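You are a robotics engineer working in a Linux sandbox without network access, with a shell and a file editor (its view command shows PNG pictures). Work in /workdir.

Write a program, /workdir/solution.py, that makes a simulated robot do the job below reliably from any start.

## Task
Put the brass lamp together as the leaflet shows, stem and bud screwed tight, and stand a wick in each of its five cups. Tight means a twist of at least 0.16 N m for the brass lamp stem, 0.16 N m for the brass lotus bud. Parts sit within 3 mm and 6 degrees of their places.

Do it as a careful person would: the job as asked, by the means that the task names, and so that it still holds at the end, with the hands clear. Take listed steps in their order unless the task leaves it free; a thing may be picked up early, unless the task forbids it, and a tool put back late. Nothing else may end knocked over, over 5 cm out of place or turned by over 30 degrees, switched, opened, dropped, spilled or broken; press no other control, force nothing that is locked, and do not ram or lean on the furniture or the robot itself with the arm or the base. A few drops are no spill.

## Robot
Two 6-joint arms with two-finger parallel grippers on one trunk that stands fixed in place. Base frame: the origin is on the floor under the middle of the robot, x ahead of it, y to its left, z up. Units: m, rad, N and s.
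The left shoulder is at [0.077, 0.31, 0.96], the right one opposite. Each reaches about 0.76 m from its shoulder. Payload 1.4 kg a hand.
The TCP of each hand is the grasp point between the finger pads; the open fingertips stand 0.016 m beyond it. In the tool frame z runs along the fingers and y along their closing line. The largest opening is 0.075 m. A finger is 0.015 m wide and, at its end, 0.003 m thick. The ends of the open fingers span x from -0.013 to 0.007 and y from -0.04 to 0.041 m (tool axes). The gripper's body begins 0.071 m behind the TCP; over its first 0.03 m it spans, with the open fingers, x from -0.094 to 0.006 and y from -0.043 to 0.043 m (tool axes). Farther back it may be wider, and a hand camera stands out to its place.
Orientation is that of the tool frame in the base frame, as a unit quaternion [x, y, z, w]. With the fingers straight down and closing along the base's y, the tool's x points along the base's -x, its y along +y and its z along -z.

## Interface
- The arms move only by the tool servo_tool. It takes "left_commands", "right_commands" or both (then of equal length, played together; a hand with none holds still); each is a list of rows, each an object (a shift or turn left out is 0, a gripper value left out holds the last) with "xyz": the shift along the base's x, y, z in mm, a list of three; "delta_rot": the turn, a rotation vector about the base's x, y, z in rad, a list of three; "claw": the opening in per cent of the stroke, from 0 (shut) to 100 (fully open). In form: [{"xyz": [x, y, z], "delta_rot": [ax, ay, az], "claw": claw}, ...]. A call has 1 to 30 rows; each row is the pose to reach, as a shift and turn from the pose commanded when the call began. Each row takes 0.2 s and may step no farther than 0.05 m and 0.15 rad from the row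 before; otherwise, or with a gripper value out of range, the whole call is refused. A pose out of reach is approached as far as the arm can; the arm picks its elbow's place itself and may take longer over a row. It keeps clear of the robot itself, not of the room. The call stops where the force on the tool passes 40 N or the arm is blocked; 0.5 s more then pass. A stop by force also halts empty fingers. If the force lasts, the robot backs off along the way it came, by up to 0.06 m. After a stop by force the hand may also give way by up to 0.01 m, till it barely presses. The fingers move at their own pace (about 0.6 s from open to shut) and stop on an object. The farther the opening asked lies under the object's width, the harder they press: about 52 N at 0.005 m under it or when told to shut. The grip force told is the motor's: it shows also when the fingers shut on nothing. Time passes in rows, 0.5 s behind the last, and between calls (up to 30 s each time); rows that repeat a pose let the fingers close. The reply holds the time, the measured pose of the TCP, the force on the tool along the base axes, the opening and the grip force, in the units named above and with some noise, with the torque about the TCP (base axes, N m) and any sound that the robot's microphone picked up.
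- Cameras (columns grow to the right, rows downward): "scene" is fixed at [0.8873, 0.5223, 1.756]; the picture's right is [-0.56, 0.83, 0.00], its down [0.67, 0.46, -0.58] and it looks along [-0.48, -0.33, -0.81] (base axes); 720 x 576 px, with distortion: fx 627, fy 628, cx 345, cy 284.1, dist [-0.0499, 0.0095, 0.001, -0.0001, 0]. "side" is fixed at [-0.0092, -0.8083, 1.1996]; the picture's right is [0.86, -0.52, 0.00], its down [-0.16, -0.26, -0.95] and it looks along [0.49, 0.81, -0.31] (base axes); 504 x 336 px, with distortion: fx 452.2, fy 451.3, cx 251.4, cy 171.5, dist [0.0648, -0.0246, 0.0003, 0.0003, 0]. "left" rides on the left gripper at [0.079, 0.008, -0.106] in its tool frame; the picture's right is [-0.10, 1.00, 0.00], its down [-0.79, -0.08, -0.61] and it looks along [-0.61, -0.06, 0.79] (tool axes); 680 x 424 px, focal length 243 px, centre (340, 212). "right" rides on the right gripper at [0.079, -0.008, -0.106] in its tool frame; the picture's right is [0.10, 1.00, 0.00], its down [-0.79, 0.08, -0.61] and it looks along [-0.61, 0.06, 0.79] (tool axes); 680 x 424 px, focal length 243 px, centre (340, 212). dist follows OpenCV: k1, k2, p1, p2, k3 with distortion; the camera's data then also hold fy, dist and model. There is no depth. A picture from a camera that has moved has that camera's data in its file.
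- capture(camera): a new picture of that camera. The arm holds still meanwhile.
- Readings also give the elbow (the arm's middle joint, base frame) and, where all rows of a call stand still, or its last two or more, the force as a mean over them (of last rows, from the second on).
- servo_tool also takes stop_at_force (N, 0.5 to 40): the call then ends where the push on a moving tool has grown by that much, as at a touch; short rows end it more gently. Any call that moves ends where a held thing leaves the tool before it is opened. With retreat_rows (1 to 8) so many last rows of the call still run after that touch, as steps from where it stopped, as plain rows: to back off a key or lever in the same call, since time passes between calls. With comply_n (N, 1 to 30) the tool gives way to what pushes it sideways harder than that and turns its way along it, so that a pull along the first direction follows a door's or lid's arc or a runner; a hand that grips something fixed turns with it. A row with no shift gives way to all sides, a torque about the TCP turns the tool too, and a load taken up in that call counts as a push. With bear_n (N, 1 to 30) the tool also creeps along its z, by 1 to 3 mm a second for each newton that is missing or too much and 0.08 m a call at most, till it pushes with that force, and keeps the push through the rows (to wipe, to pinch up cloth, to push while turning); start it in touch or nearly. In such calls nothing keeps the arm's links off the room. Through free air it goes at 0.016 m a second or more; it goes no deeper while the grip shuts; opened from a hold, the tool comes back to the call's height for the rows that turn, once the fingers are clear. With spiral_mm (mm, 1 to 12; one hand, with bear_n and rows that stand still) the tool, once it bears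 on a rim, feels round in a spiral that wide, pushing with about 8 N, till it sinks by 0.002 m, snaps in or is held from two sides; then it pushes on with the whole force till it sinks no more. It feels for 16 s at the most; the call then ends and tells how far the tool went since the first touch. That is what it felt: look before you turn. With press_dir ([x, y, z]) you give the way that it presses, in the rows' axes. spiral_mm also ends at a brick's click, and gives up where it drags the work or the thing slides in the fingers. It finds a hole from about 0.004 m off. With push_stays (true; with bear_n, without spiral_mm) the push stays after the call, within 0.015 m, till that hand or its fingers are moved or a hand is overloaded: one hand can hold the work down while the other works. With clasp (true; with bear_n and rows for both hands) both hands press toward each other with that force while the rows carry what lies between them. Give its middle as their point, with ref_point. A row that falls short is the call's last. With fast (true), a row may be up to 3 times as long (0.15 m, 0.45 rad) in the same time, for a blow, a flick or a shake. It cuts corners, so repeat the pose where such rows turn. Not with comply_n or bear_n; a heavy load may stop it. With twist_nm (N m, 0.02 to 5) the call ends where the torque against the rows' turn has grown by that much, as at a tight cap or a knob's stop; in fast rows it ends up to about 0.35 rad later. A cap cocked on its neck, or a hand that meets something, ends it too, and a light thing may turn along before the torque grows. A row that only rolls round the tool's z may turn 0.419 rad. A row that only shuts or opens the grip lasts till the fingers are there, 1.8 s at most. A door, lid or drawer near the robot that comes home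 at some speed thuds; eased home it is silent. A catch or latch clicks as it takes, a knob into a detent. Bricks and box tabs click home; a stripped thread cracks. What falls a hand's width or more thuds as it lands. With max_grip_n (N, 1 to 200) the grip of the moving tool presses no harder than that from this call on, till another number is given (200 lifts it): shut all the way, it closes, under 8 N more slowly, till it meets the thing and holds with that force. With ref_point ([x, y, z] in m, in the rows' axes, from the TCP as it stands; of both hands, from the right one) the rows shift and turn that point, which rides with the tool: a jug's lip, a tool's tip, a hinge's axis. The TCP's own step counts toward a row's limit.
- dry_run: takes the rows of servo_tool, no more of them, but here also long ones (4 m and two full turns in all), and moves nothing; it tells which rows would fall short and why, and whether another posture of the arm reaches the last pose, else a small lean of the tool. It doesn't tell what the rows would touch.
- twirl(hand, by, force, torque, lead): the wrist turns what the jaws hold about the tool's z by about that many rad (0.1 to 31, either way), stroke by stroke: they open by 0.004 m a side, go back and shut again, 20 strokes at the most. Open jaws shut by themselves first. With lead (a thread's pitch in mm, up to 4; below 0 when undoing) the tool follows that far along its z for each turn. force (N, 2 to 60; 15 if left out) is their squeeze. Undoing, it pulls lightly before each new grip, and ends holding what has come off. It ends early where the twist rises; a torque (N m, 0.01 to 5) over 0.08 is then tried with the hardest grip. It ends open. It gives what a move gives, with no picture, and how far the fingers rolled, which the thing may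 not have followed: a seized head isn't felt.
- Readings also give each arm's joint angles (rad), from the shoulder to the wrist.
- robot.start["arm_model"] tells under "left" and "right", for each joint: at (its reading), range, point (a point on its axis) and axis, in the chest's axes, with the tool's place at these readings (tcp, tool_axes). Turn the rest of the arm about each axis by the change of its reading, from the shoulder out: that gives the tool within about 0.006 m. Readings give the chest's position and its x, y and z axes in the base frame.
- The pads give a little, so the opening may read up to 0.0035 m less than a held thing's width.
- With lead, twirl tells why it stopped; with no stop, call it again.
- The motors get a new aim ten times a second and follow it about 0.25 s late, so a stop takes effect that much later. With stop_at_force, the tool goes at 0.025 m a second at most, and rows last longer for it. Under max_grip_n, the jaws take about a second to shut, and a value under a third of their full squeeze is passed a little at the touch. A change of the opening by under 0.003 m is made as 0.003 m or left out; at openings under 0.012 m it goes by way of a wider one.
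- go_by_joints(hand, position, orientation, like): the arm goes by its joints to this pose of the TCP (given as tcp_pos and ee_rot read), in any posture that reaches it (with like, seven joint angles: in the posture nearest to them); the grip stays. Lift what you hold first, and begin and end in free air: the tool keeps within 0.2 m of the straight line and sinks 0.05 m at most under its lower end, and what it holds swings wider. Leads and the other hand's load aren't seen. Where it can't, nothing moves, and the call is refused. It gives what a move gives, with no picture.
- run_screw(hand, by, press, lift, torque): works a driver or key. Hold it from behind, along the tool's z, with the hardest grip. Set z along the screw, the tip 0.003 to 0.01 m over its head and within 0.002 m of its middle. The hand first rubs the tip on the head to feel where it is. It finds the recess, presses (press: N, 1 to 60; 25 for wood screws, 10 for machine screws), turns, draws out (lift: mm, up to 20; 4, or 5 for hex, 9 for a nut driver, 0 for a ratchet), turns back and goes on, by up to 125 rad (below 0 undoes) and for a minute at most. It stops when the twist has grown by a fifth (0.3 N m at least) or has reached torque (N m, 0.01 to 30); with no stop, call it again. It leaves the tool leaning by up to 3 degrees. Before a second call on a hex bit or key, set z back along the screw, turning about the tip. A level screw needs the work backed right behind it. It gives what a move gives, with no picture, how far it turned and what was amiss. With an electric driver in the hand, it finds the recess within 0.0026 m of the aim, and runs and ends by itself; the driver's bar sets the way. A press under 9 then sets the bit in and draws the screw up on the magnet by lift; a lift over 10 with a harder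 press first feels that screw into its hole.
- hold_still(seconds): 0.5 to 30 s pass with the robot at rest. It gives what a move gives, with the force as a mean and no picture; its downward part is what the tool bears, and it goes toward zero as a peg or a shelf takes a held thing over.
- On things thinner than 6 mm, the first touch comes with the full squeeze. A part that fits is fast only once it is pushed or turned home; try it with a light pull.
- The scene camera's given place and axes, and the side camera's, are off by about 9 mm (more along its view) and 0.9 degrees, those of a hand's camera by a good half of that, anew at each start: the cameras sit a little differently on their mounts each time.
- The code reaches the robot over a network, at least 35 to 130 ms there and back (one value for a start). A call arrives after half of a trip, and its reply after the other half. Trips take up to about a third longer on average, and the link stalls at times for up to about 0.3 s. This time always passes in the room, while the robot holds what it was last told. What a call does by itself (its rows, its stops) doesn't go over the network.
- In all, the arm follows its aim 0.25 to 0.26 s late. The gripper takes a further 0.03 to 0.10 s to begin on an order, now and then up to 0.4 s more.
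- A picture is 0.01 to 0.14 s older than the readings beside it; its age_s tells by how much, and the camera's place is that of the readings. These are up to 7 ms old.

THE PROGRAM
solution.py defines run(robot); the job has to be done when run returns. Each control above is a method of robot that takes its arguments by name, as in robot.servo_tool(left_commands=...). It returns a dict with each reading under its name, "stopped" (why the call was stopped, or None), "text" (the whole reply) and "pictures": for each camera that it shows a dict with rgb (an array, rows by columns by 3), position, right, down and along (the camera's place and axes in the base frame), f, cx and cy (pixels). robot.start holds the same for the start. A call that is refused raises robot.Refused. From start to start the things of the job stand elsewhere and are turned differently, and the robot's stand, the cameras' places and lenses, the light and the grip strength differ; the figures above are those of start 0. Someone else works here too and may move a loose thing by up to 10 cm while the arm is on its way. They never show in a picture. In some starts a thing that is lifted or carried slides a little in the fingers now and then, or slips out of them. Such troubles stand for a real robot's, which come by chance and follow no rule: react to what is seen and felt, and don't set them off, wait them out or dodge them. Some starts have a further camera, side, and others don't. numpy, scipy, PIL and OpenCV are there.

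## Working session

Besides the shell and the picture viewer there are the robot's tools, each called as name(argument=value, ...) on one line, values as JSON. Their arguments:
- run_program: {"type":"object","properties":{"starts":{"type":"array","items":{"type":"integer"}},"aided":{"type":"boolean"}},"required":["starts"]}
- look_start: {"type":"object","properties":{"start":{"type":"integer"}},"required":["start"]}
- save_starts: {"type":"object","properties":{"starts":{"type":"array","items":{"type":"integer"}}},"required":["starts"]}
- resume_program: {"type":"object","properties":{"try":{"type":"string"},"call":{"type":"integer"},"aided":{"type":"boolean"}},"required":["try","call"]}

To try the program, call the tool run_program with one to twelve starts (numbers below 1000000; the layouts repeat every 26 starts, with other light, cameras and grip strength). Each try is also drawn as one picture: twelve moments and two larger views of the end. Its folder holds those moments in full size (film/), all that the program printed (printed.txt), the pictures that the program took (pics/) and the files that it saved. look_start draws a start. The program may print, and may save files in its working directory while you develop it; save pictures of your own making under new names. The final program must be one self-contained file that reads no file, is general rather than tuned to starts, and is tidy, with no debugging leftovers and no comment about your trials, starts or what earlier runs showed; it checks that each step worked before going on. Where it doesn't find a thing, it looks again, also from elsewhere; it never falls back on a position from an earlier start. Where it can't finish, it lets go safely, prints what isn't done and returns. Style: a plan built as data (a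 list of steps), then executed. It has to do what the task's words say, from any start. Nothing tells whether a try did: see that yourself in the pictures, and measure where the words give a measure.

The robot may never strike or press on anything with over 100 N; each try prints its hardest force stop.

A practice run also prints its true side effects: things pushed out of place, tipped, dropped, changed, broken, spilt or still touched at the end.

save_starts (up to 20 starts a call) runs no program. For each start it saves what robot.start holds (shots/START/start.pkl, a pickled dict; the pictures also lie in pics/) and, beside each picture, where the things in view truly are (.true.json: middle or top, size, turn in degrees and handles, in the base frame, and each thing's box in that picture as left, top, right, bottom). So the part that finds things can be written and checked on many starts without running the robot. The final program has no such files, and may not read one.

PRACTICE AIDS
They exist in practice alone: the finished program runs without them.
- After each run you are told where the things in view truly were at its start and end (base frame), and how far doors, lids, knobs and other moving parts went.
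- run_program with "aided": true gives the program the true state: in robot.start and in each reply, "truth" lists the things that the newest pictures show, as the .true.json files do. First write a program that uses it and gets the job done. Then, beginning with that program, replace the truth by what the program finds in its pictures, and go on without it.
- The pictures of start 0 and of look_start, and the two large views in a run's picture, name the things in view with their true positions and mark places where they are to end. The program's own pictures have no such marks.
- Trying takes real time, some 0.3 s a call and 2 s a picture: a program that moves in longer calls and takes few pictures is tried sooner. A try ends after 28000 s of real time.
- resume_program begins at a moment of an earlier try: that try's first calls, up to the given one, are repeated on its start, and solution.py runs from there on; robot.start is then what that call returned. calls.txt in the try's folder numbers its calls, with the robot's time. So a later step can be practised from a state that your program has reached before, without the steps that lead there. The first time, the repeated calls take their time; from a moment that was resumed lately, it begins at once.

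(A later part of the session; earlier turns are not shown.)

```bash
cd /workdir/dev && cat src/50_scene.py src/65_paths.py
```

```text
# ---------------------------------------------------------------- finding things

BOARD_SIZE = np.array([0.23, 0.31])
PEG = np.array([0.07, -0.115, 0.0])  # on the board, where the stem is kept
TRUNK = np.array([(-9, -9, 0), (0.157, 9, 0.925)])


def box_distance(points, low, high):
    beyond = np.array([np.maximum(low[k] - points[..., k], points[..., k] - high[k]) for k in range(3)], np.float32)
    return np.sqrt((np.maximum(beyond, 0) ** 2).sum(0)) + np.minimum(beyond.max(0), 0)


def parts_distance(points, parts):
    gaps = np.ones(points.shape[:-1])
    for part in parts:
        near = box_distance(points, part.middle, part.middle) < part.reach + 0.06
        gaps[near] = np.minimum(gaps[near], part.distance(points[near]))
    return gaps


def floor_plan(views, height, step):
    """Places at this height, and the colours that the views mostly show there (nan: not seen)."""
    places = grid((0.12, -0.55, height), (0.85, 0.4, height), step)[:, :, 0]
    layers = []
    for view in views:
        pixels = view.project(places)
        seen = view.shows(pixels) & (unit(view.eye - places)[..., 2] > 0.45)
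        layers.append(np.where(seen[..., None], sample(view.colour, pixels), np.nan))
    layers = np.sort(layers, 0)
    return places, np.take_along_axis(layers, np.isfinite(layers).sum(0, keepdims=True) // 3, 0)[0]


def find_board(views, step=2 * MM):
    """The pose of the wooden parts board, by its yellow against the counter."""
    places, colours = floor_plan(views, BOARD, step)
    yellow = np.float32(np.clip(np.nan_to_num(colours[..., 2], nan=0.12), 0.08, 0.26))
    around, best = grid((-0.21, -0.21, 0), (0.21, 0.21, 0), step)[:, :, 0], (-np.inf, None)
    for yaw in np.arange(-20, 20.1, 0.5) * DEG:
        edge = (abs(transform(turn("z", -yaw), around))[..., :2] - BOARD_SIZE / 2).max(-1)
        band = -np.clip(edge / step, -1, 1) * np.exp(-(edge / (8 * MM)) ** 2)
        _, top, _, (col, row) = cv2.minMaxLoc(cv2.filter2D(yellow, -1, np.float32(band - abs(band) * band.sum() / abs(band).sum())))
        if top > best[0]:
            best = top, shift(*places[row, col]) @ turn("z", yaw)
    return best[1]


def find_mat(views, board):
    """A pose on the floor under the front edge of the dark mat, behind the middle of the board."""
    places, colours = floor_plan(views, TABLE, 2 * MM)
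    near = np.isfinite(colours[..., 0]) & (abs(places - board[:3, 3] - (0.13, 0, 0)) < (0.05, 0.3, 1)).all(-1)
    places, bright = places[near], colours[near][:, 0]
    bright = np.sign(bright - np.percentile(bright, (10, 80)).mean())
    poses = (shift(*board[:2, 3]) @ turn("z", np.arange(-6, 6.1, 0.25) * DEG)[:, None] @ shift(np.arange(105, 160) * MM)).reshape(-1, 4, 4)
    return min(poses, key=lambda pose: bright @ ((places - pose[:3, 3]) @ pose[:3, 0] > 0))


def round_spots(shape, views, places):
    """How well the views show, at each place, a round thing of the size and colour of the shape's core."""
    total, count = np.zeros(len(places)), np.zeros(len(places))
    for view in views:
        local = transform(inverse(view.camera), places)
        scale = 2 * view.lens[0, 0] / np.maximum(norm(local) + local[:, 2], 1e-3)
        levels = np.round(2 * np.log2(scale * shape.core_radius / SPOT)).astype(int)
        seen = view.shows(view.project(places)) & (levels >= -1)
        for level in np.unique(levels[seen]):
            chosen = seen & (levels == level)
            total[chosen] += sample(view.roundness(level, shape.brass), view.on_sphere(local[chosen], level))
        count += seen
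    return total / (count + 1.5)


def guesses(shape, core, ground):
    """Poses to try for a part whose core is at this place, each with whether it stands on the ground."""
    yaws = np.arange(0, 72, 12) * DEG if shape is RING else [0.0]
    for yaw in yaws:
        if abs(core[2] - shape.core - ground) < max(6 * MM, shape.core):
            yield shift(*core[:2], ground) @ turn("z", yaw), True
    tilts = ((40, 6), (92, 20 if shape is STEM else 10)) if shape.height > shape.radius * 2 else ((0, 1), (18, 5))
    for tilt, count in tilts:
        for heading in np.arange(count) * 2 * np.pi / count:
            for yaw in yaws[::2]:
                yield shift(*core) @ turn("z", heading) @ turn("y", tilt * DEG) @ turn("z", yaw - heading) @ shift(z=-shape.core), False


def best_views(part, views, others, count):
    """The views that show most of the part, the best one last."""
    worth = [visible_outline(part, view, others)[3].sum() / norm(view.eye - part.middle) for view in views]
    return [views[i] for i in np.argsort(worth)[-count:] if worth[i] > 0]


def best_fit(trials, views, screens, reaches=(11, 8, 6, 4, 3, 2, 2)):
    """Fit each (part, doubt) and give the best part; a later one has to be clearly better."""
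    best = None
    for part, doubt in trials:
        fit_outline(part, views, doubt, screens, reaches)
        if best is None or part.match > best.match + 0.04:
            best = part
    return best


def right_way_round(part, views, screens):
    """A lying part looks much the same turned a little or end for end; gives the one that fits best."""
    if part.tilt < 45 * DEG or not 0.4 < part.match < 0.85:
        return part
    yaws, tilts = np.transpose([(0, 72), (0, 110), (15, 92), (-15, 92), (180, 85), (180, 105)]) * DEG
    core = shift(*transform(part.pose, part.shape.core * UP)) @ turn("z", np.arctan2(part.pose[1, 2], part.pose[0, 2]))
    poses = core @ turn("z", yaws) @ turn("y", tilts) @ shift(z=-part.shape.core)
    return best_fit([(Part(part.shape, pose), ANYHOW) for pose in (part.pose, *poses)], views, screens)


def search(shape, views, places, scene, wanted):
    """Parts of this shape whose cores lie among the places, the best matches first."""
    scores, found = round_spots(shape, views, places), []
    if shape is RING:
        hubs, cups = np.argsort(scores)[-1500:], transform(turn("z", np.arange(0, 72, 4) * DEG), CUPS[:, :3, 3])
        around = round_spots(shape, views, (places[hubs, None, None] + cups).reshape(-1, 3))
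        scores[hubs] += 2 * around.reshape(len(hubs), -1, 5).mean(2).max(1)
    for _ in range(2 * wanted + 5):
        core, score = places[scores.argmax()], scores.max()
        if score < 0.1 or sum(part.match > 0.78 for part in found) >= wanted:
            break
        scores[norm(places - core) < max(12 * MM, shape.core_radius / 3)] = 0
        others = scene.screens() + found
        near = best_views(Part(shape, shift(*core) @ shift(z=-shape.core)), views, others, 7)
        trials = [(Part(shape, pose), STANDING if stands else ANYHOW) for pose, stands in guesses(shape, core, scene.ground(core))]
        for part, doubt in trials:
            fit_outline(part, near[-5:], doubt, reaches=(10, 6, 4) if shape.radius > 0.03 else (6, 4))
        trials = sorted(trials, key=lambda trial: -trial[0].match - 0.1 * (trial[1] is STANDING))[:4]
        for part, doubt in trials:
            fit_outline(part, near, doubt, others)
        part = max(trials, key=lambda trial: trial[0].match + 0.05 * (trial[1] is STANDING))[0]
        part = right_way_round(part, near[-4:], others)
        note("spot", shape.name, core, "%.2f" % score, "%.2f" % part.match, "%.0f" % (part.tilt / DEG), "%.2f" % colour_share(part, near, others))
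        if part.match > 0.55 and colour_share(part, near, others) > 0.6 and scene.holds(part):
            found = [other for other in found if other.match > part.match or not other.overlaps(part)]
            if not any(other.overlaps(part) for other in found):
                found.append(part)
                scores[part.distance(places) < 3 * MM] = 0
    return sorted(found, key=lambda part: -part.match)[:wanted]


def colour_share(part, views, screens):
    """How much of the part shows in its proper colour, where nothing hides it."""
    shares = [[0.0]]
    for view in views:
        points = part.skin[::len(part.skin) // 150 + 1]
        sights = points[:, None] + (view.eye - points)[:, None] * np.geomspace(0.03, 0.7, 12)[:, None]
        pixels = view.project(points[parts_distance(sights, screens).min(1) > 0])
        shares.append(sample(view.likeness[part.shape.brass], pixels)[view.shows(pixels)])
    return np.concatenate(shares).mean()


def brassy_places(shape, pose, views, reach=0.13, count=8):
    """Poses round the given one where the views show brass all over the shape."""
    offsets = grid((-reach, -reach, 0), (reach, reach, 0), 5 * MM).reshape(-1, 3)
    skins = transform(pose, shape.skin[::8]) + offsets[:, None]
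    shown = [(view.shows(pixels), sample(view.likeness[True], pixels)) for view in views for pixels in [view.project(skins)]]
    scores = sum((seen * brass).sum(1) for seen, brass in shown) / (sum(seen.sum(1) for seen, _ in shown) + 0.1 * skins.shape[1])
    for _ in range(count):
        best = offsets[scores.argmax()]
        scores[norm(offsets - best) < 12 * MM] = 0
        yield shift(*best) @ pose


class Board:
    """The wooden parts board; its frame lies in the middle of its top."""
    reach, brass = norm(BOARD_SIZE) / 2, None

    def __init__(self, pose):
        self.pose, self.middle = pose, pose[:3, 3]

    def distance(self, points):
        return box_distance(transform(inverse(self.pose), points), np.r_[-BOARD_SIZE / 2, -0.1], np.r_[BOARD_SIZE / 2, 0])


class Scene:
    """Where the parts lie, and what else stands in the way."""

    def __init__(self, board, mat):
        self.board, self.mat, self.parts = Board(board), mat, []
        self.fixtures = {"counter": np.array([(-9, -9, 0), (9, 9, TABLE)]),  # boxes in the mat's frame
                         "mat": np.array([(0, -9, 0), (9, 9, MAT)]),
                         "figures": np.array([(0.037, -9, 0), (9, 9, 0.93)]),
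                         "display": np.array([(0.141, -9, 0), (9, 9, 1.4)]),
                         "sponge": np.array([(-0.239, -9, 0), (9, -0.42, 0.785)]),
                         "leaflet": np.array([(-0.264, 0.42, 0), (9, 9, 1.02)])}

    def mind_leaflet(self, foot):
        """The leaflet stands beyond the board and the foot."""
        self.fixtures["leaflet"][0, 1] = max(0.375, transform(inverse(self.mat), foot.middle)[1] + 0.09)

    def over_counter(self, points):
        """How far the points are behind the counter's front edge."""
        return transform(inverse(self.mat), points)[..., 0] + 0.274

    def ground(self, point):
        on_board = self.board.distance(np.r_[point[:2], TABLE]) < 0
        return BOARD if on_board else TABLE if transform(inverse(self.mat), point)[0] < 0 else MAT

    def distance(self, points, parts):
        """How far the points are from the fixtures and from these parts; exact only nearby."""
        local = transform(inverse(self.mat), points)
        return np.min([self.board.distance(points), parts_distance(points, parts), box_distance(points, *TRUNK)]
                      + [box_distance(local, *box) for box in self.fixtures.values()], 0)

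    def without(self, *parts):
        return [part for part in self.parts if part not in parts]

    def screens(self, *parts):
        """What may hide these parts."""
        return self.without(*parts) + [Board(shift(z=-2 * MM) @ self.board.pose)]

    def holds(self, part):
        """Whether a part could rest there: on something, and in nothing."""
        others = self.without(part)
        return (self.distance(part.skin - 5 * MM * UP, others).min() < 1.5 * MM and self.distance(part.skin, []).min() > -7 * MM
                and not any(part.overlaps(other) for other in others))

    def settled(self, part):
        """The part's pose, set exactly on the ground if it seems to rest there."""
        lowest = part.skin[part.skin[:, 2].argmin()]
        drop = lowest[2] - self.ground(lowest)
        return shift(z=-drop if abs(drop) < 4 * MM else 0) @ part.pose

    def places_for(self, shape, centre, reach):
        """Where the core of such a part could be, on the counter or on another part, within reach of the centre."""
        step, above = max(2.5 * MM, shape.core_radius / 8), max(shape.core, shape.core_radius / 3) + 8 * MM
        low, high = centre[:2] - reach, centre[:2] + reach
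        places = [grid((*low, TABLE + 4 * MM), (*high, BOARD + above), step)]
        places += [grid(np.r_[np.maximum(part.skin.min(0)[:2], low), max(BOARD + above, part.skin[:, 2].min())],
                        np.r_[np.minimum(part.skin.max(0)[:2], high), part.skin[:, 2].max() + above], step) for part in self.parts]
        places = np.concatenate([block.reshape(-1, 3) for block in places])
        gaps = self.distance(places, self.parts)
        return places[(gaps > min(shape.core, shape.core_radius) / 2) & (gaps < shape.core + 6 * MM)]


# ---------------------------------------------------------------- paths and viewpoints

MARGIN = 12 * MM


def clearances(arm, scene, joints, opening):
    """The spheres of the arm and its load in these postures, and how far each keeps from everything."""
    centres, radii = arm_spheres(arm, joints, opening, arm.held.skin[::3] if arm.held else np.zeros((0, 3)))
    gaps = scene.distance(centres, scene.parts) - radii
    if arm.held:  # should it slip out, it is to fall on the counter
        gaps[:, 0] = np.minimum(gaps[:, 0], scene.over_counter(centres[:, 0]))
    return centres, gaps


def plan_path(arm, scene, goal, opening, chance):
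    """Postures from the present one to the goal, with free straight moves between them."""
    ends = np.array([arm.joints, goal])
    end_centres, end_gaps = clearances(arm, scene, ends, opening)

    def free(joints):
        centres, gaps = clearances(arm, scene, joints, opening)
        allowed = (end_gaps - MM + 0.2 * norm(centres[:, None] - end_centres)).min(1)
        return (gaps > np.minimum(allowed, MARGIN)).all(1)

    @cache
    def passable(i, j):
        steps = np.linspace(nodes[i], nodes[j], int(5 * lengths[i, j]))
        return free(steps[3::6]).all() and free(steps).all()

    nodes = ends
    shares, rises, backs = np.reshape(np.meshgrid([0, 0.5, 1], [0.02, 0.05, 0.1, 0.16, 0.22], [0, 0.04, 0.1]), (3, -1))
    for spread in (0, 0.15, 0.3, 0.5):
        blends = ends[0] + shares[:, None] * (ends[1] - ends[0]) + chance.normal(0, spread, (len(shares), 6))
        joints, slack = arm.backward(shift(z=rises) @ arm.forward(blends) @ shift(z=-backs))
        nodes = np.r_[nodes, joints[(slack > 0.05) & free(joints)]]
        tips = arm.forward(nodes)[:, :3, 3]
        lengths = norm(tips[:, None] - tips) / 0.04 + norm(nodes[:, None] - nodes) / 0.3 + 3
        links = lengths.copy()
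        while (before := shortest_path(links, indices=0, return_predecessors=True)[1])[1] >= 0:
            chain = [1]
            while chain[0]:
                chain.insert(0, before[chain[0]])
            blocked = next((pair for pair in zip(chain, chain[1:]) if not passable(*sorted(pair))), None)
            if blocked is None:
                return nodes[chain]
            links[blocked] = links[blocked[::-1]] = np.inf
    raise Trouble("there is no free path")


def eased(arm, postures):
    """Joint angles, one for each servo row, that begin and end each stretch gently."""
    path = []
    for start, end in zip(postures, postures[1:]):
        way = twist_between(arm.forward(start), arm.forward(end))
        rows = int(1.5 * max(norm(way[:3]) / 0.04, norm(way[3:]) / 0.13, abs(end - start).max() / 0.13)) + 2
        path += [start + (end - start) * (1 - np.cos(np.pi * row / rows)) / 2 for row in range(1, rows + 1)]
    return path


def plan_vantage(arm, scene, part, near, eyes, chance, lowest=0.0):
    """A tool pose round the one given that shows the part well, and from another side than these eyes."""
    pivot, view, screens = shift(*part.middle), View(arm, arm.picture), scene.screens(part)
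    window = view.clear * (1 - view.silhouette(arm.held.skin)) if arm.held else view.clear
    marks = part.skin[::len(part.skin) // 40 + 1]
    for spread in (1, 1.6, 2.5):
        swings, nudges = spread * chance.normal(size=(2, 1500, 6)) * [[(0, 0, 0, 0.3, 0.3, 0.5)], [(0.025,) * 3 + (0.2,) * 3]]
        poses = nudged(pivot, swings) @ inverse(pivot) @ nudged(near, nudges)
        joints, slack = arm.backward(poses)
        shown = sample(window, np.round(view.project(transform(view.tool @ inverse(poses), marks)))).mean(1)
        sights = (poses @ arm.mount)[:, :3, 3] - part.middle
        apart = norm(unit(sights)[:, None] - unit(np.reshape(eyes, (-1, 3)) - part.middle)).min(1, initial=0.6)
        worth = (0.2 + apart) * np.minimum(max(0.15, 2 * part.reach) / norm(sights), 1) / (1 + 0.1 * norm(joints - arm.joints))
        best = np.argsort(-worth * shown * (slack > 0.1) * (poses[:, 2, 3] > lowest))[:250]
        best = best[(slack[best] > 0.1) & (poses[best, 2, 3] > lowest)]
        best = best[clearances(arm, scene, joints[best], arm.width)[1].min(1, initial=1) > MARGIN + 8 * MM][:24]
        shares = np.array([visible_outline(part, view.as_from(joints[k]), screens)[4] for k in best])
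        if len(best) > 3 and shares.max() > 0.1:
            return poses[best[(worth[best] * shares).argmax()]]
    raise Trouble(f"there is no view of the {part.shape.name}")
```

```bash
cd /workdir/dev && cat src/60_planning.py
```

```text
# ---------------------------------------------------------------- planning

def filled(corners, spacing):
    """Evenly spaced points in the hull of the corners, beginning with those."""
    kept = np.array(corners, float)
    for ends in combinations(corners, 2):
        for point in np.linspace(*ends, 40):
            if norm(kept - point).min() > spacing:
                kept = np.r_[kept, [point]]
    return kept


HAND_SPHERES = np.array(  # centre and radius in mm, and the finger that each rides on
    [(x, finger * y, z, radius, finger) for finger in (1, -1)
     for body, spacing, radius in ((FINGER_TIP, 4.5, 0), (FINGER_ROOT, 12, 2)) for x, y, z in filled(body, spacing)]
    + [(*point, 7, 0) for point in filled(HOUSING, 27)] + [(20, 0, -115, 27, 0), (50, 0, -115, 27, 0)])
EYE = np.array([79, 0, -106]) * MM  # about where a hand's camera sits
LEANS, BEARINGS = np.arange(-135, 136, 15) * DEG, np.arange(0, 360, 10) * DEG
FINGER_ROOM = 10 * MM  # the jaws open by this much more than a part is wide
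RUN_UP, LIFT = 50 * MM, 40 * MM  # the straight stretches of the empty and of the loaded hand
RELAY_COST = 4.0


def arm_spheres(arm, joints, opening, load=np.zeros((0, 3))):
    """Centres and radii of spheres that cover the hand, its camera, its load (tool-frame points) and the forearm."""
    frames = arm.frames(joints)
    camera = transform(arm.mount, grid((-10, -10, -10), (10, 10, -10), 20).reshape(-1, 3) * MM)
    tool, (elbow, wrist, hand) = frames[-1], (frames[k][..., None, :3, 3] for k in (2, 3, 4))
    spread = HAND_SPHERES[:, 4:] * (tool[..., :3, 1] * np.reshape(opening, (-1, 1)) / 2)[..., None, :]
    centres = [transform(tool, HAND_SPHERES[:, :3] * MM) + spread, transform(tool, camera), transform(tool, load),
               hand, wrist + (elbow - wrist) * np.linspace(0, 1, 6)[:, None]]
    return np.concatenate(centres, -2), MM * np.r_[HAND_SPHERES[:, 3], [16] * 4, [0] * len(load), [45] * 7]


def grip_table(*rows):
    """Ways to hold a part: the tool's pose in the part's frame, how far the jaws open round it, and how poor the grip is."""
    return np.rec.array(list(rows), dtype=[("pose", float, (4, 4)), ("opening", float), ("cost", float)])


def grips_on(shape):
    rows = []
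    for aside in (-4 * MM, 0, 4 * MM):
        pads = lambda beyond: FINGERS_DOWN @ shift(aside, 0, beyond - 16 * MM)
        for height, beyond, opening in shape.holds:
            cost = (2.7 * MM / beyond) ** 2 + ((height - shape.holds[0, 0]) / shape.height) ** 2 + 100 * abs(aside)
            for lean in LEANS:
                pose = shift(z=height) @ turn("y", -lean) @ pads(beyond)
                facing = unit(transform(pose, EYE) - shape.middle)[2]  # seen along its axis or from below, it is hard to make out
                unseen = 3 * max(facing, 0) ** 16 * (shape in (BUD, WICK)) + 8 * max(-facing - 0.5, 0)
                rows.append((pose, opening, cost + unseen + 0.5 * (lean - 0.2) ** 2))
        if shape is BUD:  # end to end, where its sides can't be reached
            rows += [(shift(*shape.middle) @ turn("x", way * 90 * DEG) @ pads(4 * MM), shape.height + FINGER_ROOM, 3 + 300 * abs(aside))
                     for way in (1, -1)]
    palm = np.array([(-94, -43, -135), (7, 43, -62)]) * MM
    return grip_table(*(row for row in rows if box_distance(transform(inverse(row[0]), shape.skin), *palm).min() > 5 * MM))


def stances(arm, scene, part, grips, others, lift=LIFT):
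    """Tool poses round the part, for each grip and bearing, and their costs (infinite where they won't do)."""
    poses = part.pose @ turn("z", BEARINGS) @ grips.pose[:, None]
    path = [poses] + [pose for share in (1, 0.4) for pose in (poses @ shift(z=-share * RUN_UP), shift(z=share * lift) @ poses)]
    joints, slack = arm.backward(np.array(path))
    slack = slack.min(0)
    able = (slack > 0.04) & (transform(poses, np.r_[[EYE], np.array(HOUSING) * MM])[..., 2].min(-1) > TABLE)
    room, neighbours = np.ones((2, *able.shape))
    for stage in joints:
        centres, radii = arm_spheres(arm, stage[able], grips.opening[able.nonzero()[0]])
        raised = centres + 2.5 * MM * UP  # a fingertip may brush the ground
        room[able] = np.minimum(room[able], (scene.distance(raised, [part]) - radii - MM).min(-1))
        neighbours[able] = np.minimum(neighbours[able], (parts_distance(centres, others) - radii).min(-1))
        able &= (room > 0) & (neighbours > 0)
    short = lambda value, enough: np.maximum(1 - value / enough, 0) ** 2
    costs = (6 * short(room, 4.2 * MM) + 2 * short(neighbours, 12 * MM) + 1.5 * short(slack, 0.4) + 4 * short(slack, 0.15)
             + 0.15 * (joints[0, ..., 4:] ** 2).sum(-1))
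    return poses, np.where(able, costs, np.inf)


def best_stances(arm, scene, part, grips, others):
    poses, costs = stances(arm, scene, part, grips, others)
    return poses[np.arange(len(grips)), costs.argmin(1)], costs.min(1)


@dataclass
class Route:
    """One carry: which arm takes the part at which tool pose, and where it puts it."""
    cost: float
    arm: Arm = None
    opening: float = 0.0
    take: np.ndarray = None
    goal: np.ndarray = None
    give: np.ndarray = None


class Options:
    """The grips with which the arms can hold a part where it is, and the best tool pose for each."""

    def __init__(self, arms, scene, part, others):
        self.scene, self.shape, self.others, self.grips = scene, part.shape, others, grips_on(part.shape)
        reaches = self.grips.pose[:, 2, 3] + 12 * MM * self.grips.pose[:, 2, 2] - part.shape.core
        self.grips.cost += (part.shape.weight * reaches * np.sin(part.tilt) / 0.05) ** 2  # a heavy lying part would swing in the fingers
        self.choices = {arm: best_stances(arm, scene, part, self.grips, others) for arm in arms}

    def to(self, goal):
        best = Route(np.inf)
        for arm, (takes, costs) in self.choices.items():
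            costs = costs + self.grips.cost
            for batch in np.array_split(np.argsort(costs), len(costs) // 20 + 1):
                if costs[batch[0]] < best.cost - 0.2:
                    gives, more = best_stances(arm, self.scene, Part(self.shape, goal), self.grips[batch], self.others)
                    k = (costs[batch] + more).argmin()
                    route = Route(costs[batch[k]] + more[k], arm, self.grips.opening[batch[k]], takes[batch[k]], goal, gives[k])
                    best = min(best, route, key=lambda route: route.cost)
        return best


def resting_places(scene, part, others):
    """Poses in which the part could be put down for a while, on the board and clear of everything."""
    radius = max(part.shape.radius, part.reach if part.shape in (BUD, WICK) else 0)
    inset = BOARD_SIZE / 2 - min(radius, 0.03) - 10 * MM
    spots = transform(scene.board.pose, grid((*-inset, 0), (*inset, 0), 10 * MM).reshape(-1, 3))
    room = np.minimum(scene.distance(spots + 0.06 * UP, []) + 0.05, parts_distance(spots + 8 * MM * UP, others))
    room = np.minimum(room, norm(spots - transform(scene.board.pose, PEG))) - radius
    worth, poses = np.where(room > 6 * MM, 3 * np.minimum(room, 0.05) - norm(spots - (0.3, 0, BOARD)), -np.inf), []
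    while np.isfinite(worth.max()) and len(poses) < 3:
        poses.append(shift(*spots[worth.argmax()]))
        worth[norm(spots - poses[-1][:3, 3]) < 0.07] = -np.inf
    if part.shape in (BUD, WICK) and poses:
        lying = shift(z=part.shape.radius) @ turn("z", np.arange(8) * 45 * DEG) @ turn("y", 90 * DEG) @ shift(z=-part.shape.core)
        poses += list(poses[0] @ lying)
    return poses


def plan_route(arms, scene, part, goals):
    """The carry to one of the goals, or to a resting place from which another grip or the other arm does better."""
    others = scene.without(part)
    start = Options(arms, scene, part, others)
    routes = [start.to(goal) for goal in goals]
    if min(route.cost for route in routes) > RELAY_COST + 3:
        ends = [Options(arms, scene, Part(part.shape, goal), others) for goal in sorted(goals, key=lambda goal: goal[0, 3])[:2]]
        for pose in resting_places(scene, part, others):
            routes.append(start.to(pose))
            if np.isfinite(routes[-1].cost):
                routes[-1].cost += min(end.to(pose).cost for end in ends) + RELAY_COST
    return min(routes, key=lambda route: route.cost)


def plan_strokes(arms, scene, part):
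    """The arm, the tool's first pose and the angle of a long clockwise stroke about the part's axis."""
    grips = grips_on(part.shape)
    grips = grips[grips.pose[:, 2, 2] < -0.7]  # a leaning hand drags the lamp about
    others, best = scene.without(part), (np.inf,)
    for arm in arms:
        poses, costs = stances(arm, scene, part, grips, others, lift=0.0)
        for length in range(4, 19):
            runs = (np.arange(len(BEARINGS))[:, None] - np.arange(length + 1)) % len(BEARINGS)
            totals = costs[:, runs].max(2) + (2 * grips.cost + 12 * grips.pose[:, 2, 2])[:, None] + 40 / length
            grip, first = np.unravel_index(totals.argmin(), totals.shape)
            if totals[grip, first] < best[0]:
                best = totals[grip, first], arm, poses[grip, first], length * BEARINGS[1]
    if len(best) == 1:
        raise Trouble(f"there is no way to turn the {part.shape.name}")
    return best[1:]


def plan_giving(arm, scene, goals, drop=4 * MM):
    """The best of the goals for the part as it sits in the hand: its number, the tool's pose there, and how much higher that holds it."""
    grips, best = grip_table((inverse(arm.held.pose), arm.width + FINGER_ROOM, 0.0)), (np.inf,)
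    for k, goal in enumerate(goals):
        for rise in np.arange(0, drop + 1e-6, MM):  # the fingers may need it let go a little higher
            poses, costs = best_stances(arm, scene, Part(arm.held.shape, shift(z=rise) @ goal), grips, scene.parts)
            if costs[0] + rise / (1.5 * MM) < best[0]:
                best = costs[0] + rise / (1.5 * MM), k, poses[0], rise
    if len(best) == 1:
        raise Trouble(f"the {arm.held.shape.name} can't be put down in this grip")
    return best[1:]
```

```bash
cd /workdir/dev && sed -n 1,270p src/70_job.py
```

```text
# ---------------------------------------------------------------- the job

SURVEY = {  # tool poses for the first pictures: x, y, z, heading, lean, roll
    "left": [(0.27, 0.28, 1.06, -0.1, 0.6, 0.0), (0.42, 0.2, 1.06, -0.2, 0.5, 0.0), (0.30, 0.10, 0.96, -0.2, 0.1, 0.0),
             (0.38, 0.06, 0.96, -0.6, 0.15, 1.1), (0.46, 0.05, 0.96, -0.1, 0.3, 0.0), (0.38, -0.03, 0.98, -1.2, 0.4, 0.0),
             (0.33, -0.04, 0.95, -0.8, 0.15, -0.9)],
    "right": [(0.33, -0.47, 0.97, -0.3, 0.3, 0.0), (0.37, -0.45, 0.88, 0.2, 0.25, 0.0), (0.28, -0.30, 1.04, 0.0, 0.6, 0.0),
              (0.40, -0.30, 0.96, 0.0, 0.1, 1.2), (0.52, -0.27, 0.95, 0.0, 0.25, 0.0), (0.43, -0.17, 0.98, 1.0, 0.35, 0.0),
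              (0.27, -0.17, 0.95, 0.1, 0.05, 0.0), (0.38, -0.08, 0.96, 0.6, 0.15, -1.1), (0.47, -0.08, 0.955, 0.1, 0.3, 0.0),
              (0.35, 0.06, 0.97, 0.8, 0.3, 0.0)]}
SEATS = {FOOT: 0.0, DISH: 42 * MM, STEM: 56 * MM, RING: 155 * MM, BUD: 171 * MM}  # heights in the finished lamp
STUDS = {DISH: FOOT, STEM: FOOT, RING: STEM, BUD: STEM}  # on whose stud each part goes
THREADS, LEAD = {STEM: 6 * np.pi, BUD: 12 * np.pi}, 0.2 * MM  # about how far they turn till tight, and sink for each rad
TIGHT = 0.22  # N m; the task asks for 0.16
HOVER = 22 * MM  # over a stud, for the last look
SWEEPS = [(0, 0), (0, 0), (0, 2), (0, -2), (-3, 0), (0, 4), (0, -4), (3, 0)]  # mm ahead of and beside where a stud is seen
CUP_FLOORS = CUPS @ shift(z=2.5 * MM)
SEATED = np.r_[2 * MM, 2 * MM, 2 * MM, 0.01, 0.01, 0.2]  # doubts about a part on the lamp,
GRIPPED = np.r_[[1.2 * MM] * 3, [0.03] * 3]  # about one in the hand,
SLID = np.r_[3 * MM, 0.5 * MM, 3 * MM, 0.03, 0.1, 0.03]  # about one that has slid there, in the tool's axes,
ASKEW = np.r_[[5 * MM] * 3, [0.2] * 3]  # and about one that may sit wrongly
FAR_REACHES = (16, 12, 9, 7, 5, 4, 3, 2, 2)  # pixels, to find the edges of the lamp from afar


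class Job:
    """What is known of the counter and the lamp, and the steps that work on them."""

    def __init__(self, robot):
        self.arms = [Arm(robot, name) for name in SURVEY]
        self.chance = np.random.default_rng(0)
        self.scene = None
        self.lamp, self.cups = {}, {}  # the parts put together, by shape, and the wicks, by cup
        self.turned = {}  # how far the stem and the bud have been screwed on
        self.last_seen = None  # where a part got lost

    def loose(self, shape):
        return [part for part in self.scene.without(*self.lamp.values(), *self.cups.values()) if part.shape is shape]

    # moving

    def move(self, arm, pose, opening=None):
        goal, slack = arm.backward(pose)
        if slack < 0:
            raise Trouble("a pose is out of reach")
        postures = plan_path(arm, self.scene, goal, max(arm.width, opening or 0), self.chance)
        note("move", arm.name, pose[:3, 3], len(postures))
        arm.run(eased(arm, postures), opening)
        arm.trim(postures[-1] - postures[-2])

    def park(self, arm):
        pose = tool_pose(0.15, 0.56 * arm.side, 1.07, 1.25 * arm.side, 0.5)
        if norm(arm.pose[:3, 3] - pose[:3, 3]) > 0.05:
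            self.move(arm, pose)

    def travel(self, arm, pose, opening=None):
        """Bring one hand to the pose, with the other out of its way."""
        self.park(self.arms[arm is self.arms[0]])
        self.move(arm, pose, opening)

    def back_off(self, arm):
        arm.withdraw(arm.pose @ shift(z=-RUN_UP))

    def lift(self, arm):
        arm.withdraw(shift(z=LIFT) @ arm.pose)

    # looking

    def views_of(self, arm, part, near, eyes=(), count=2, lowest=0.0):
        """Pictures of the part from round the pose near, from sides unlike each other and the given eyes."""
        views = []
        for _ in range(count):
            self.travel(arm, plan_vantage(arm, self.scene, part, near, [*eyes, *(view.eye for view in views)], self.chance, lowest))
            views.append(arm.look())
        return views

    def standpoint(self, part, lowest=0.0):
        """An arm, and a tool pose over the part, to look at it from."""
        x, y, z = part.middle
        arm = min(self.arms, key=lambda arm: abs(y - 0.8 * arm.base[1] - 0.2 * arm.pose[1, 3]))
        away = part.middle - arm.base
        near = tool_pose(x, y, z, np.arctan2(away[1], away[0]), np.clip(3.5 * (norm(away[:2]) - 0.38), 0, 0.9))
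        return arm, shift(z=max(0.05, lowest - z - 0.02)) @ near @ shift(z=-0.05)

    def views_from_above(self, part, lowest=0.0):
        arm, near = self.standpoint(part, lowest)
        return self.views_of(arm, part, near, lowest=lowest)

    def survey(self):
        """Calibrate both hands and find the board, the mat and the parts."""
        aside = lambda arm: arm.follow(straight(arm.pose, tool_pose(0.22, 0.36 * arm.side, 1.0, 0, 0.1), 0.04, 0.13))
        views = []
        for arm, other in (self.arms, self.arms[::-1]):
            aside(other)
            for place in SURVEY[arm.name]:
                arm.follow(straight(arm.pose, tool_pose(*place), 0.04, 0.12))
                views.append(arm.look())
        calibrate(self.arms, views)
        board = find_board(views)
        self.scene = scene = Scene(board, find_mat(views, board))
        for shape in (FOOT, DISH, RING, STEM, BUD, WICK):
            places = scene.places_for(shape, board[:3, 3] + (0, 0.04, 0), np.array([0.18, 0.36]))
            scene.parts += search(shape, views, places, scene, len(CUPS) if shape is WICK else 1)
        note("survey", board[:3, 3], self.scene.mat[:3, 3], *[f"\n   {p.shape.name} {p.middle} {p.tilt / DEG:.0f} {p.match:.2f}" for p in scene.parts])

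    def seek(self, shape):
        """The loose parts of this shape; if none is known, look over the counter and the lamp, from the likeliest place on."""
        scene, views = self.scene, []
        likeliest = transform(scene.board.pose, PEG + (0.04, 0, 0)) if self.last_seen is None else self.last_seen
        spots = transform(scene.board.pose, grid((-0.13, -0.27, 0), (0.13, 0.39, 0), 0.13).reshape(-1, 3))
        marks = [Part(WICK, shift(*spot[:2], scene.ground(spot))) for spot in (likeliest, *spots)]
        marks += [self.lamp[tray] for tray in (DISH, RING) if tray in self.lamp]
        for mark in sorted(marks, key=lambda mark: norm(mark.middle - likeliest)):
            if self.loose(shape):
                break
            with suppress(Trouble):
                views = views[-6:] + self.views_from_above(mark, lowest=0.87 if STEM in self.lamp else 0.93)
                scene.parts += search(shape, views, scene.places_for(shape, mark.middle, 0.1), scene, 1)
            note("seek", shape.name, mark.middle, [(p.middle, round(p.match, 2)) for p in self.loose(shape)])
        self.last_seen = None
        if not self.loose(shape):
            raise Trouble(f"the {shape.name} wasn't found")
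        return self.loose(shape)

    def forget(self, part):
        self.scene.parts.remove(part)
        self.last_seen = part.middle

    def fitted(self, part, views):
        """A loose part as the views show it near its known place; its match is 0 if its colour is wrong."""
        trials, screens = [(Part(part.shape, part.pose), ANYHOW)], self.scene.screens(part)
        if part.tilt < 12 * DEG:
            yaw = np.arctan2(part.pose[1, 0], part.pose[0, 0])
            trials.insert(0, (Part(part.shape, shift(*part.pose[:3, 3]) @ turn("z", yaw)), STANDING))
        found = right_way_round(best_fit(trials, views, screens), views, screens)
        note("refind", part.shape.name, (twist_between(part.pose, found.pose) * 1e3).round(1), "tilt %.0f match %.2f colour %.2f" % (found.tilt / DEG, found.match, colour_share(found, views, screens)), [v.id for v in views])
        found.match *= colour_share(found, views, screens) > 0.6
        return found

    def refind(self, part, found, views):
        """Take over where a loose part was found, or search round it; if it has gone far, the step has to begin again."""
        scene, shape, before = self.scene, part.shape, part.middle
        self.forget(part)
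        if found.match < 0.7:
            near = search(shape, views, scene.places_for(shape, before, 0.12), scene, 1)
            if near and (near[0].match > found.match + 0.1 or found.match < 0.5):
                found = near[0]
        if found.match < 0.5:
            raise Trouble(f"the {shape.name} is no longer there")
        part.pose, part.match, self.last_seen = found.pose, found.match, None
        scene.parts.append(part)
        if norm(part.middle - before) > 15 * MM:
            raise Trouble(f"the {shape.name} has been moved")

    def sight(self, arm, part, near):
        """Look at a loose part from two sides round the pose near, and from two more if it isn't plain; gives the views."""
        views = []
        for _ in range(2):
            views += self.views_of(arm, part, near, [(near @ arm.mount)[:3, 3], *(view.eye for view in views)])
            found = self.fitted(part, views)
            if found.match > 0.75:
                break
        self.refind(part, found, views)
        part.pose = self.scene.settled(part)
        return views

    def height_of(self, shape):
        """How high a part sits on the lamp just now."""
        return SEATS[shape] + (LEAD * max(THREADS[shape] - self.turned[shape], 0) if shape in THREADS else 0)

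    def column(self, count=None):
        """The lamp's round parts, or so many of the lowest, as one part."""
        bodies = [(shape.bodies[0][0], shift(z=self.height_of(shape))) for shape in list(self.lamp)[:count] if shape is not RING]
        return Part(Shape("lamp", bodies, core=(0, 0)), shift(*self.lamp[FOOT].pose[:2, 3], TABLE))

    def refind_lamp(self, views):
        """Bring the lamp in line with fresh views and tell whether they show it; if it has gone far, the step has to begin again."""
        column, before = self.column(), self.lamp[FOOT].middle
        screens = self.scene.screens(*(part for part in self.lamp.values() if part.shape is not RING))
        found = best_fit([(self.column(), STANDING)], views, screens, FAR_REACHES)
        if found.match < 0.55:  # its top part may have come off, or it may stand elsewhere
            trials = [found, self.column(max(len(self.lamp) - 1, 1))]
            trials += [Part(column.shape, pose) for pose in brassy_places(column.shape, column.pose, views)]
            screens = self.scene.screens(*self.lamp.values(), *self.cups.values())
            found = best_fit([(trial, STANDING) for trial in trials], views, screens)
        note("lamp", (twist_between(self.lamp[FOOT].pose, found.pose) * 1e3).round(1), "match %.2f" % found.match, [v.id for v in views])
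        if found.match < 0.5:
            return False
        for shape, part in self.lamp.items():
            yaw = np.arctan2(part.pose[1, 0], part.pose[0, 0]) if shape is RING else 0.0
            part.pose = shift(*transform(found.pose, self.height_of(shape) * UP)) @ turn("z", yaw)
        if RING in self.lamp:
            ring = self.lamp[RING]
            trials = [(Part(RING, ring.pose @ turn("z", yaw * DEG)), SEATED) for yaw in (0, 12, -12, 24, -24, 36)]
            found = best_fit(trials[:1], views, self.scene.screens(ring), FAR_REACHES)
            if found.match < 0.8:
                found = best_fit(trials, views, self.scene.screens(ring), FAR_REACHES)
            note("ring", (twist_between(ring.pose, found.pose) * 1e3).round(1), "match %.2f" % found.match)
            ring.pose, ring.match = found.pose, found.match
            for cup, wick in self.cups.items():
                wick.pose = ring.pose @ CUP_FLOORS[cup]
        for view, slip in zip(views, found.slips):
            view.align(slip, views[-1])
        if norm(self.lamp[FOOT].middle - before) > 15 * MM:
            raise Trouble("the lamp has been moved")
        return True

    def sight_lamp(self, arm, part, near, views=()):
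        """Look at a part of the lamp from two sides round the pose near, and from more till the lamp is made out."""
        views = list(views)
        for count in range(2, 6):
            views += self.views_of(arm, part, near, [view.eye for view in views], count - len(views))
            if self.refind_lamp(views):
                return views
            part = self.lamp[FOOT]
        raise Trouble("the lamp can't be made out")

    def refind_held(self, arm, view):
        """See how the part sits in the hand; it may have swung or slid between the pads."""
        tool, screens = view.tool, self.scene.screens()
        found = best_fit([(arm.held.moved(tool), GRIPPED)], [view], screens, (6, 4, 3, 2))
        if found.match < 0.8:
            doubt = SLID[:, None] * np.kron(np.eye(2), tool[:3, :3].T)
            slid = best_fit([(arm.held.moved(tool @ turn("y", swing * DEG)), doubt) for swing in (0, 7, -7, 14, -14, 22, -22, 32, -32)],
                            [view], screens)
            found = slid if slid.match > max(0.75, found.match + 0.15) else found
        note("held", found.shape.name, (twist_between(tool @ arm.held.pose @ shift(*found.shape.middle), found.pose @ shift(*found.shape.middle)) * 1e3).round(1), "match %.2f" % found.match, "w %.1f" % (arm.width * 1e3), [view.id])
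        if found.match > 0.5:
            arm.held = found.moved(inverse(tool))

    # taking and giving

    def take(self, part, goals):
        """Pick the part up in a grip that suits one of the goals or a resting place; gives the route."""
        shape = part.shape
        route = plan_route(self.arms, self.scene, part, goals)
        arm, near = (route.arm, route.take @ shift(z=-RUN_UP)) if route.arm else self.standpoint(part)
        views = self.sight(arm, part, near)
        route = plan_route(self.arms, self.scene, part, goals)
        if not route.arm:
            raise Trouble(f"the {shape.name} is out of reach")
        arm, planned = route.arm, part.pose
        note("route", shape.name, arm.name, "%.1f" % route.cost, (inverse(part.pose) @ route.take)[:3, 2:].T.ravel().round(3), "%.0f" % (route.opening * 1e3), "relay" * all(route.goal is not goal for goal in goals))
        self.travel(arm, route.take @ shift(z=-RUN_UP), route.opening)
        views.append(arm.look())
        if best_fit([(Part(shape, planned), SEATED)], views[-1:], self.scene.screens(part)).match < 0.4:  # it may just have been moved
            views = views[-1:]
        self.refind(part, self.fitted(part, views), views)
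        take = part.pose @ inverse(planned) @ route.take
        arm.approach(take, -RUN_UP * take[:3, 2])
        arm.grip(0, 5 if shape is WICK else 8 if route.opening > 0.05 else 200)
        note("gripped", shape.name, "%.1f" % (arm.width * 1e3), (twist_between(take, arm.pose) * 1e3).round(1))
        if not 0.25 * route.opening < arm.width < route.opening - 3 * MM:
            raise Trouble(f"the {shape.name} isn't between the fingers")
        self.scene.parts.remove(part)
        arm.held = part.moved(inverse(arm.pose))
        pads = transform(inverse(take), part.middle)[1] - arm.held.middle[1]
        arm.held = arm.held.moved(shift(y=pads))  # the jaws centre it
        arm.burden_point = arm.held.middle
        arm.bear(shape.weight)
        self.lift(arm)
        self.check_hold(arm)
        return route

    def check_hold(self, arm):
        if arm.width < 0.3 * arm.held.shape.width:
            raise Trouble(f"the {arm.held.shape.name} has slipped out")

    def let_go(self, arm):
```

```bash
cd /workdir/dev && sed -n 271,540p src/70_job.py
```

```text
        """Open the hand and draw it back; gives the part as it was left."""
        part, arm.held = arm.held.moved(arm.pose), None
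        self.scene.parts.append(part)
        arm.bear(0, arm.width + FINGER_ROOM)
        self.back_off(arm)
        return part

    def set_down(self, arm, goals, drop, views=()):
        """Put the held part at one of the goals (a function that lists them); gives that goal's number and the part.

        Views are given where the goals lie on the lamp.
        """
        k, pose, rise = plan_giving(arm, self.scene, goals(), drop)
        self.travel(arm, shift(z=LIFT) @ pose)
        view = arm.look()
        if views:
            self.refind_lamp([*views, view])
        self.refind_held(arm, view)
        pose = arm.placing(shift(z=rise) @ goals()[k])
        above = shift(z=8 * MM) @ pose
        asked = arm.approach(above, (LIFT - 8 * MM) * UP)
        arm.follow(straight(above, pose, 3 * MM) + (asked - above))
        note("down", (twist_between(pose, arm.pose) * 1e3).round(1), "rise %.1f" % (1e3 * rise))
        self.check_hold(arm)
        if views and arm.pose[2, 3] > pose[2, 3] + 4 * MM:
            raise Trouble(f"the {arm.held.shape.name} doesn't go down")
        return k, self.let_go(arm)

    def lay_aside(self, arm, places):
        return self.set_down(arm, lambda: places, 12 * MM)[1]

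    def fetch(self, shape, goals):
        """Get a part into a hand that can put it at one of the goals, by way of resting places if need be; gives that arm."""
        for arm in self.arms:
            if arm.held:
                return arm
        if all(part.tries >= 4 for part in self.loose(shape)):  # what is known of them may be wrong
            for part in self.loose(shape):
                self.forget(part)
        part = min(self.seek(shape), key=lambda part: (part.tries, part.middle[2] < 0.87, part.tilt < 30 * DEG, part.middle[1]))
        part.tries += 1
        for _ in range(3):
            route = self.take(part, goals)
            if any(route.goal is goal for goal in goals):
                return route.arm
            part = self.lay_aside(route.arm, [route.goal])
        raise Trouble(f"no grip on the {shape.name} will do")

    def recover(self, keep_hold):
        """Draw the hands back, and empty them unless they are to keep hold."""
        for arm in self.arms:
            cramped = self.scene and clearances(arm, self.scene, arm.joints[None], arm.width)[1].min() < MARGIN
            if arm.held and arm.width > 0.3 * arm.held.shape.width:
                if cramped:
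                    self.lift(arm)
                if not keep_hold:
                    self.lay_aside(arm, resting_places(self.scene, arm.held.moved(arm.pose), self.scene.parts))
                continue
            if arm.held:
                self.last_seen, arm.held = arm.pose[:3, 3], None
            arm.bear(0, np.clip(arm.width + FINGER_ROOM, 0.03, MAX_OPENING))
            if cramped:
                self.back_off(arm)

    # the steps

    def find_foot(self):
        for shape in (STEM, FOOT):
            part = self.seek(shape)[0]
        self.lamp[FOOT] = part
        self.scene.mind_leaflet(part)

    def put_on(self, shape):
        """Fetch a part and put it on its stud; gives a view of it there."""
        carrier = self.lamp[STUDS[shape]]
        depth = SEATS[carrier.shape] + carrier.shape.height - SEATS[shape]
        top_of = lambda part: transform(part.pose, part.shape.height * UP)
        seats = lambda: [shift(*top_of(carrier) - depth * UP)]
        arm = self.fetch(shape, seats())
        above = lambda height: shift(z=depth + height) @ plan_giving(arm, self.scene, seats())[1]
        views = self.sight_lamp(arm, carrier, above(HOVER + 10 * MM))
        self.refind_held(arm, views[-1])
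        self.travel(arm, above(HOVER))

        def stud_top():
            latest = [*views, arm.look()]
            self.refind_lamp(latest)
            self.refind_held(arm, latest[-1])
            stud = best_fit([(Part(carrier.shape, carrier.pose), SEATED)], latest, self.scene.screens(carrier), reaches=(4, 3, 2))
            note("stud", (twist_between(carrier.pose, stud.pose) * 1e3).round(1), "%.2f" % stud.match, ((arm.pose @ arm.held.pose)[:3, 3] - top_of(stud)).round(4) * 1e3)
            return top_of(stud if stud.match > 0.6 else carrier)

        for ahead, aside in np.array(SWEEPS) * MM:
            top = stud_top()
            away = top - arm.base
            sunk = self.thread(arm, shift(*top) @ turn("z", np.arctan2(away[1], away[0])) @ shift(ahead, aside), depth)
            if sunk and norm(stud_top()[:2] - (arm.pose @ arm.held.pose)[:2, 3]) < 6 * MM:
                self.lamp[shape], self.turned[shape] = self.let_go(arm), 0.0
                return arm.look()
            arm.withdraw(shift(z=top[2] + HOVER - (arm.pose @ arm.held.pose)[2, 3]) @ arm.pose)
        raise Trouble(f"the {shape.name} doesn't go on its stud")

    def thread(self, arm, top, depth):
        """Draw the held part, tipped, along x over the stud's top till its hole catches, and let it down; tells whether it sank."""
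        upright = inverse(top) @ arm.placing(top)
        at = lambda ahead, height, tilt: top @ shift(ahead, 0, height) @ turn("y", -tilt) @ upright

        def has_room(tilt):
            joints, slack = arm.backward(np.array([at(-5 * MM, HOVER, tilt), at(-5 * MM, -3 * MM, tilt), at(2 * MM, -6 * MM, tilt)]))
            centres, radii = arm_spheres(arm, joints, arm.width)
            return slack.min() > 0.02 and (self.scene.distance(centres, self.scene.parts) > radii).all()

        def height_after(*poses):
            arm.follow(poses)
            self.check_hold(arm)
            note("thread", "%.0f" % (tilt / DEG), ((inverse(top) @ arm.pose @ arm.held.pose)[:3, 3] * 1e3).round(1), arm.force)
            return (arm.pose @ arm.held.pose)[2, 3] - top[2, 3]

        tilt = next(filter(has_room, np.array([8, 5, 2]) * DEG), 0.0)
        start, behind = at(-5 * MM, HOVER, tilt), at(-5 * MM, -3.5 * MM, tilt)
        touch = height_after(*straight(arm.pose, start, 8 * MM, 0.05), start, *straight(start, behind, 4.3 * MM))
        beyond, level = at(2 * MM, touch - 4.5 * MM, tilt), at(1.5 * MM, touch - 6 * MM, 0)
        height = height_after(*straight(behind, beyond, 3.3 * MM), *straight(beyond, level, 4 * MM, 0.04), at(0, touch - 7 * MM, 0))
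        if height > touch - 2 * MM or arm.held.shape in THREADS:
            return height < touch - 2 * MM
        return height_after(*straight(arm.pose, shift(z=-depth - height - 4 * MM) @ arm.pose, 4 * MM)) < touch - depth + 6 * MM

    def verify(self, part, sits_right, views):
        """Whether a part on the lamp sits right, by these views or else by fresh ones; gives also the part as it was seen."""
        nearest = min(self.arms, key=lambda arm: norm(arm.pose[:3, 3] - part.middle))
        arm, near = (nearest, nearest.pose) if norm(nearest.pose[:3, 3] - part.middle) < 0.12 else self.standpoint(part)
        for again in (False, True):
            if again:
                arm, near = self.standpoint(part)
                views = self.views_of(arm, part, near, count=3)
            views = self.sight_lamp(arm, part, near, views)
            found = best_fit([(Part(part.shape, part.pose), doubt) for doubt in (SEATED, ASKEW)], views, self.scene.screens(part))
            note("seat", part.shape.name, ((found.middle - part.middle) * 1e3).round(1), "tilt %.1f match %.2f" % (found.tilt / DEG, found.match), [v.id for v in views])
            if found.tilt < 6 * DEG and sits_right(found.middle - part.middle, found.match):
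                return True, found
        return False, found

    def mount(self, shape):
        """Put a part on its stud, unless it is there, and see that it sits right; if not, it counts as loose again."""
        views = [] if shape in self.lamp else [self.put_on(shape)]
        right, found = self.verify(self.lamp[shape], lambda miss, match: norm(miss) < 5 * MM and match > 0.5, views)
        if not right and (self.turned[shape] == 0 or found.match < 0.5):
            self.lamp.pop(shape).pose = found.pose
            raise Trouble(f"the {shape.name} doesn't sit right")

    def tighten(self, shape):
        """Turn a part clockwise, stroke by stroke, till the wrist feels it tight."""
        self.mount(shape)
        part = self.lamp[shape]
        arm, first, sweep = plan_strokes(self.arms, self.scene, part)
        note("strokes", arm.name, "%.0f" % (sweep / DEG), (inverse(part.pose) @ first)[:3, 2:].T)
        count = int(np.ceil(sweep / (30 * DEG)))
        stroke = turn("z", np.linspace(0, -sweep, 4 * count + 1)) @ inverse(part.pose) @ first
        views = self.sight_lamp(arm, self.column(), part.pose @ stroke[2 * count] @ shift(z=-RUN_UP))
        self.travel(arm, part.pose @ stroke[0] @ shift(z=-RUN_UP), shape.width + FINGER_ROOM)
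        self.refind_lamp(views + [arm.look()])
        arm.approach(part.pose @ stroke[0], -RUN_UP * stroke[0, :3, 2])

        def resistance(start, end):
            arm.follow(part.pose @ stroke[4 * start + 1:4 * end + 1])
            return arm.moment[2]

        idle, tight, limit = [resistance(leg, leg + 1) for leg in range(count)], 0, max(self.turned[shape], THREADS[shape]) + 15
        note("idle", np.array(idle))
        while tight < 2:
            if self.turned[shape] > limit:
                raise Trouble(f"the {shape.name} doesn't get tight")
            views = [arm.look()]
            arm.follow(part.pose @ stroke[-2::-1])
            self.refind_lamp(views + [arm.look()])
            arm.grip(0)
            if arm.width < 0.5 * shape.width:
                raise Trouble(f"the {shape.name} isn't between the fingers")
            arm.burden, arm.burden_point = np.r_[1.5 * UP, 0, 0, 0], np.zeros(3)
            marks = range(count + 1) if tight or self.turned[shape] + sweep > THREADS[shape] - 1 else (0, count)
            for start, end in zip(marks, marks[1:]):
                torque = resistance(start, end) - idle[end - 1]
                self.turned[shape] += sweep * (end - start) / count
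                tight = tight + 1 if torque > TIGHT and self.turned[shape] > 0.6 * THREADS[shape] else 0
                note("turn", "%.1f %.2f" % (self.turned[shape], torque), (twist_between(part.pose @ stroke[4 * end], arm.pose) * 1e3).round(0), arm.force, "%.1f" % (arm.width * 1e3))
                if tight == 2:
                    break
            arm.bear(0, shape.width + FINGER_ROOM)
        self.turned[shape] = max(self.turned[shape], THREADS[shape])
        self.back_off(arm)

    def fill_cups(self, count):
        """Stand wicks in the cups till so many are filled."""
        while len(self.cups) < count:
            ring, free = self.lamp[RING], [cup for cup in range(len(CUPS)) if cup not in self.cups]
            goals = lambda: list(ring.pose @ CUP_FLOORS[free] @ shift(z=1.0 * MM))
            arm = self.fetch(WICK, goals())
            free = [cup for cup, goal in zip(free, goals()) if parts_distance(goal[None, :3, 3], self.loose(WICK)) > 12 * MM]
            views = self.sight_lamp(arm, ring, shift(z=LIFT) @ plan_giving(arm, self.scene, goals())[1])
            self.refind_held(arm, views[-1])
            k, wick = self.set_down(arm, goals, 4 * MM, views)
            self.cups[free[k]] = wick
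            self.check_wick(free[k], [arm.look()], 2.3 * MM)

    def check_wick(self, cup, views, leeway):
        """See that a wick stands upright in the middle of this cup; if not, it counts as loose again."""
        right, found = self.verify(self.cups[cup], lambda miss, match: norm(miss[:2]) < leeway and match > 0.7, views)
        if not right:
            self.cups.pop(cup).pose = found.pose
            raise Trouble("a wick doesn't stand right")

    def review(self):
        """See that all wicks still stand."""
        self.fill_cups(len(CUPS))
        arm, near = self.standpoint(self.lamp[RING])
        views = self.views_of(arm, self.lamp[RING], near, count=3)
        for cup in range(len(CUPS)):
            self.check_wick(cup, views, 2.7 * MM)

    def clear_hands(self):
        for arm in self.arms:
            self.park(arm)


PLAN = [
    ("look the counter over", Job.survey),
    ("find the foot", Job.find_foot),
    ("put the dish on the foot", Job.mount, DISH),
    ("stand the stem on the foot", Job.mount, STEM),
    ("screw the stem tight", Job.tighten, STEM),
    ("put the ring on the stem", Job.mount, RING),
    ("stand the bud on the stem", Job.mount, BUD),
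    ("screw the bud tight", Job.tighten, BUD),
    *[(f"stand wick {count} in a cup", Job.fill_cups, count) for count in range(1, len(CUPS) + 1)],
    ("see that all wicks stand", Job.review),
    ("draw the hands back", Job.clear_hands),
]
ATTEMPTS = 12


def carry_out(job, title, action, *arguments):
    """Do one step, afresh after each trouble; tells whether it got done."""
    for attempt in range(ATTEMPTS):
        try:
            action(job, *arguments)
            return True
        except Trouble as trouble:
            print(f"{title}: {trouble}")
            note("TROUBLE", title, trouble)
        for _ in range(3):
            with suppress(Trouble):
                job.recover(keep_hold=attempt % 2 == 0)
                break
    return False


def run(robot):
    job = Job(robot)
    for number, step in enumerate(PLAN):
        if not carry_out(job, *step):
            with suppress(Trouble):
                job.clear_hands()
            print("Not done: " + "; ".join(title for title, *_ in PLAN[number:]))
            return
    print("The lamp is put together, with a wick in each cup.")
```

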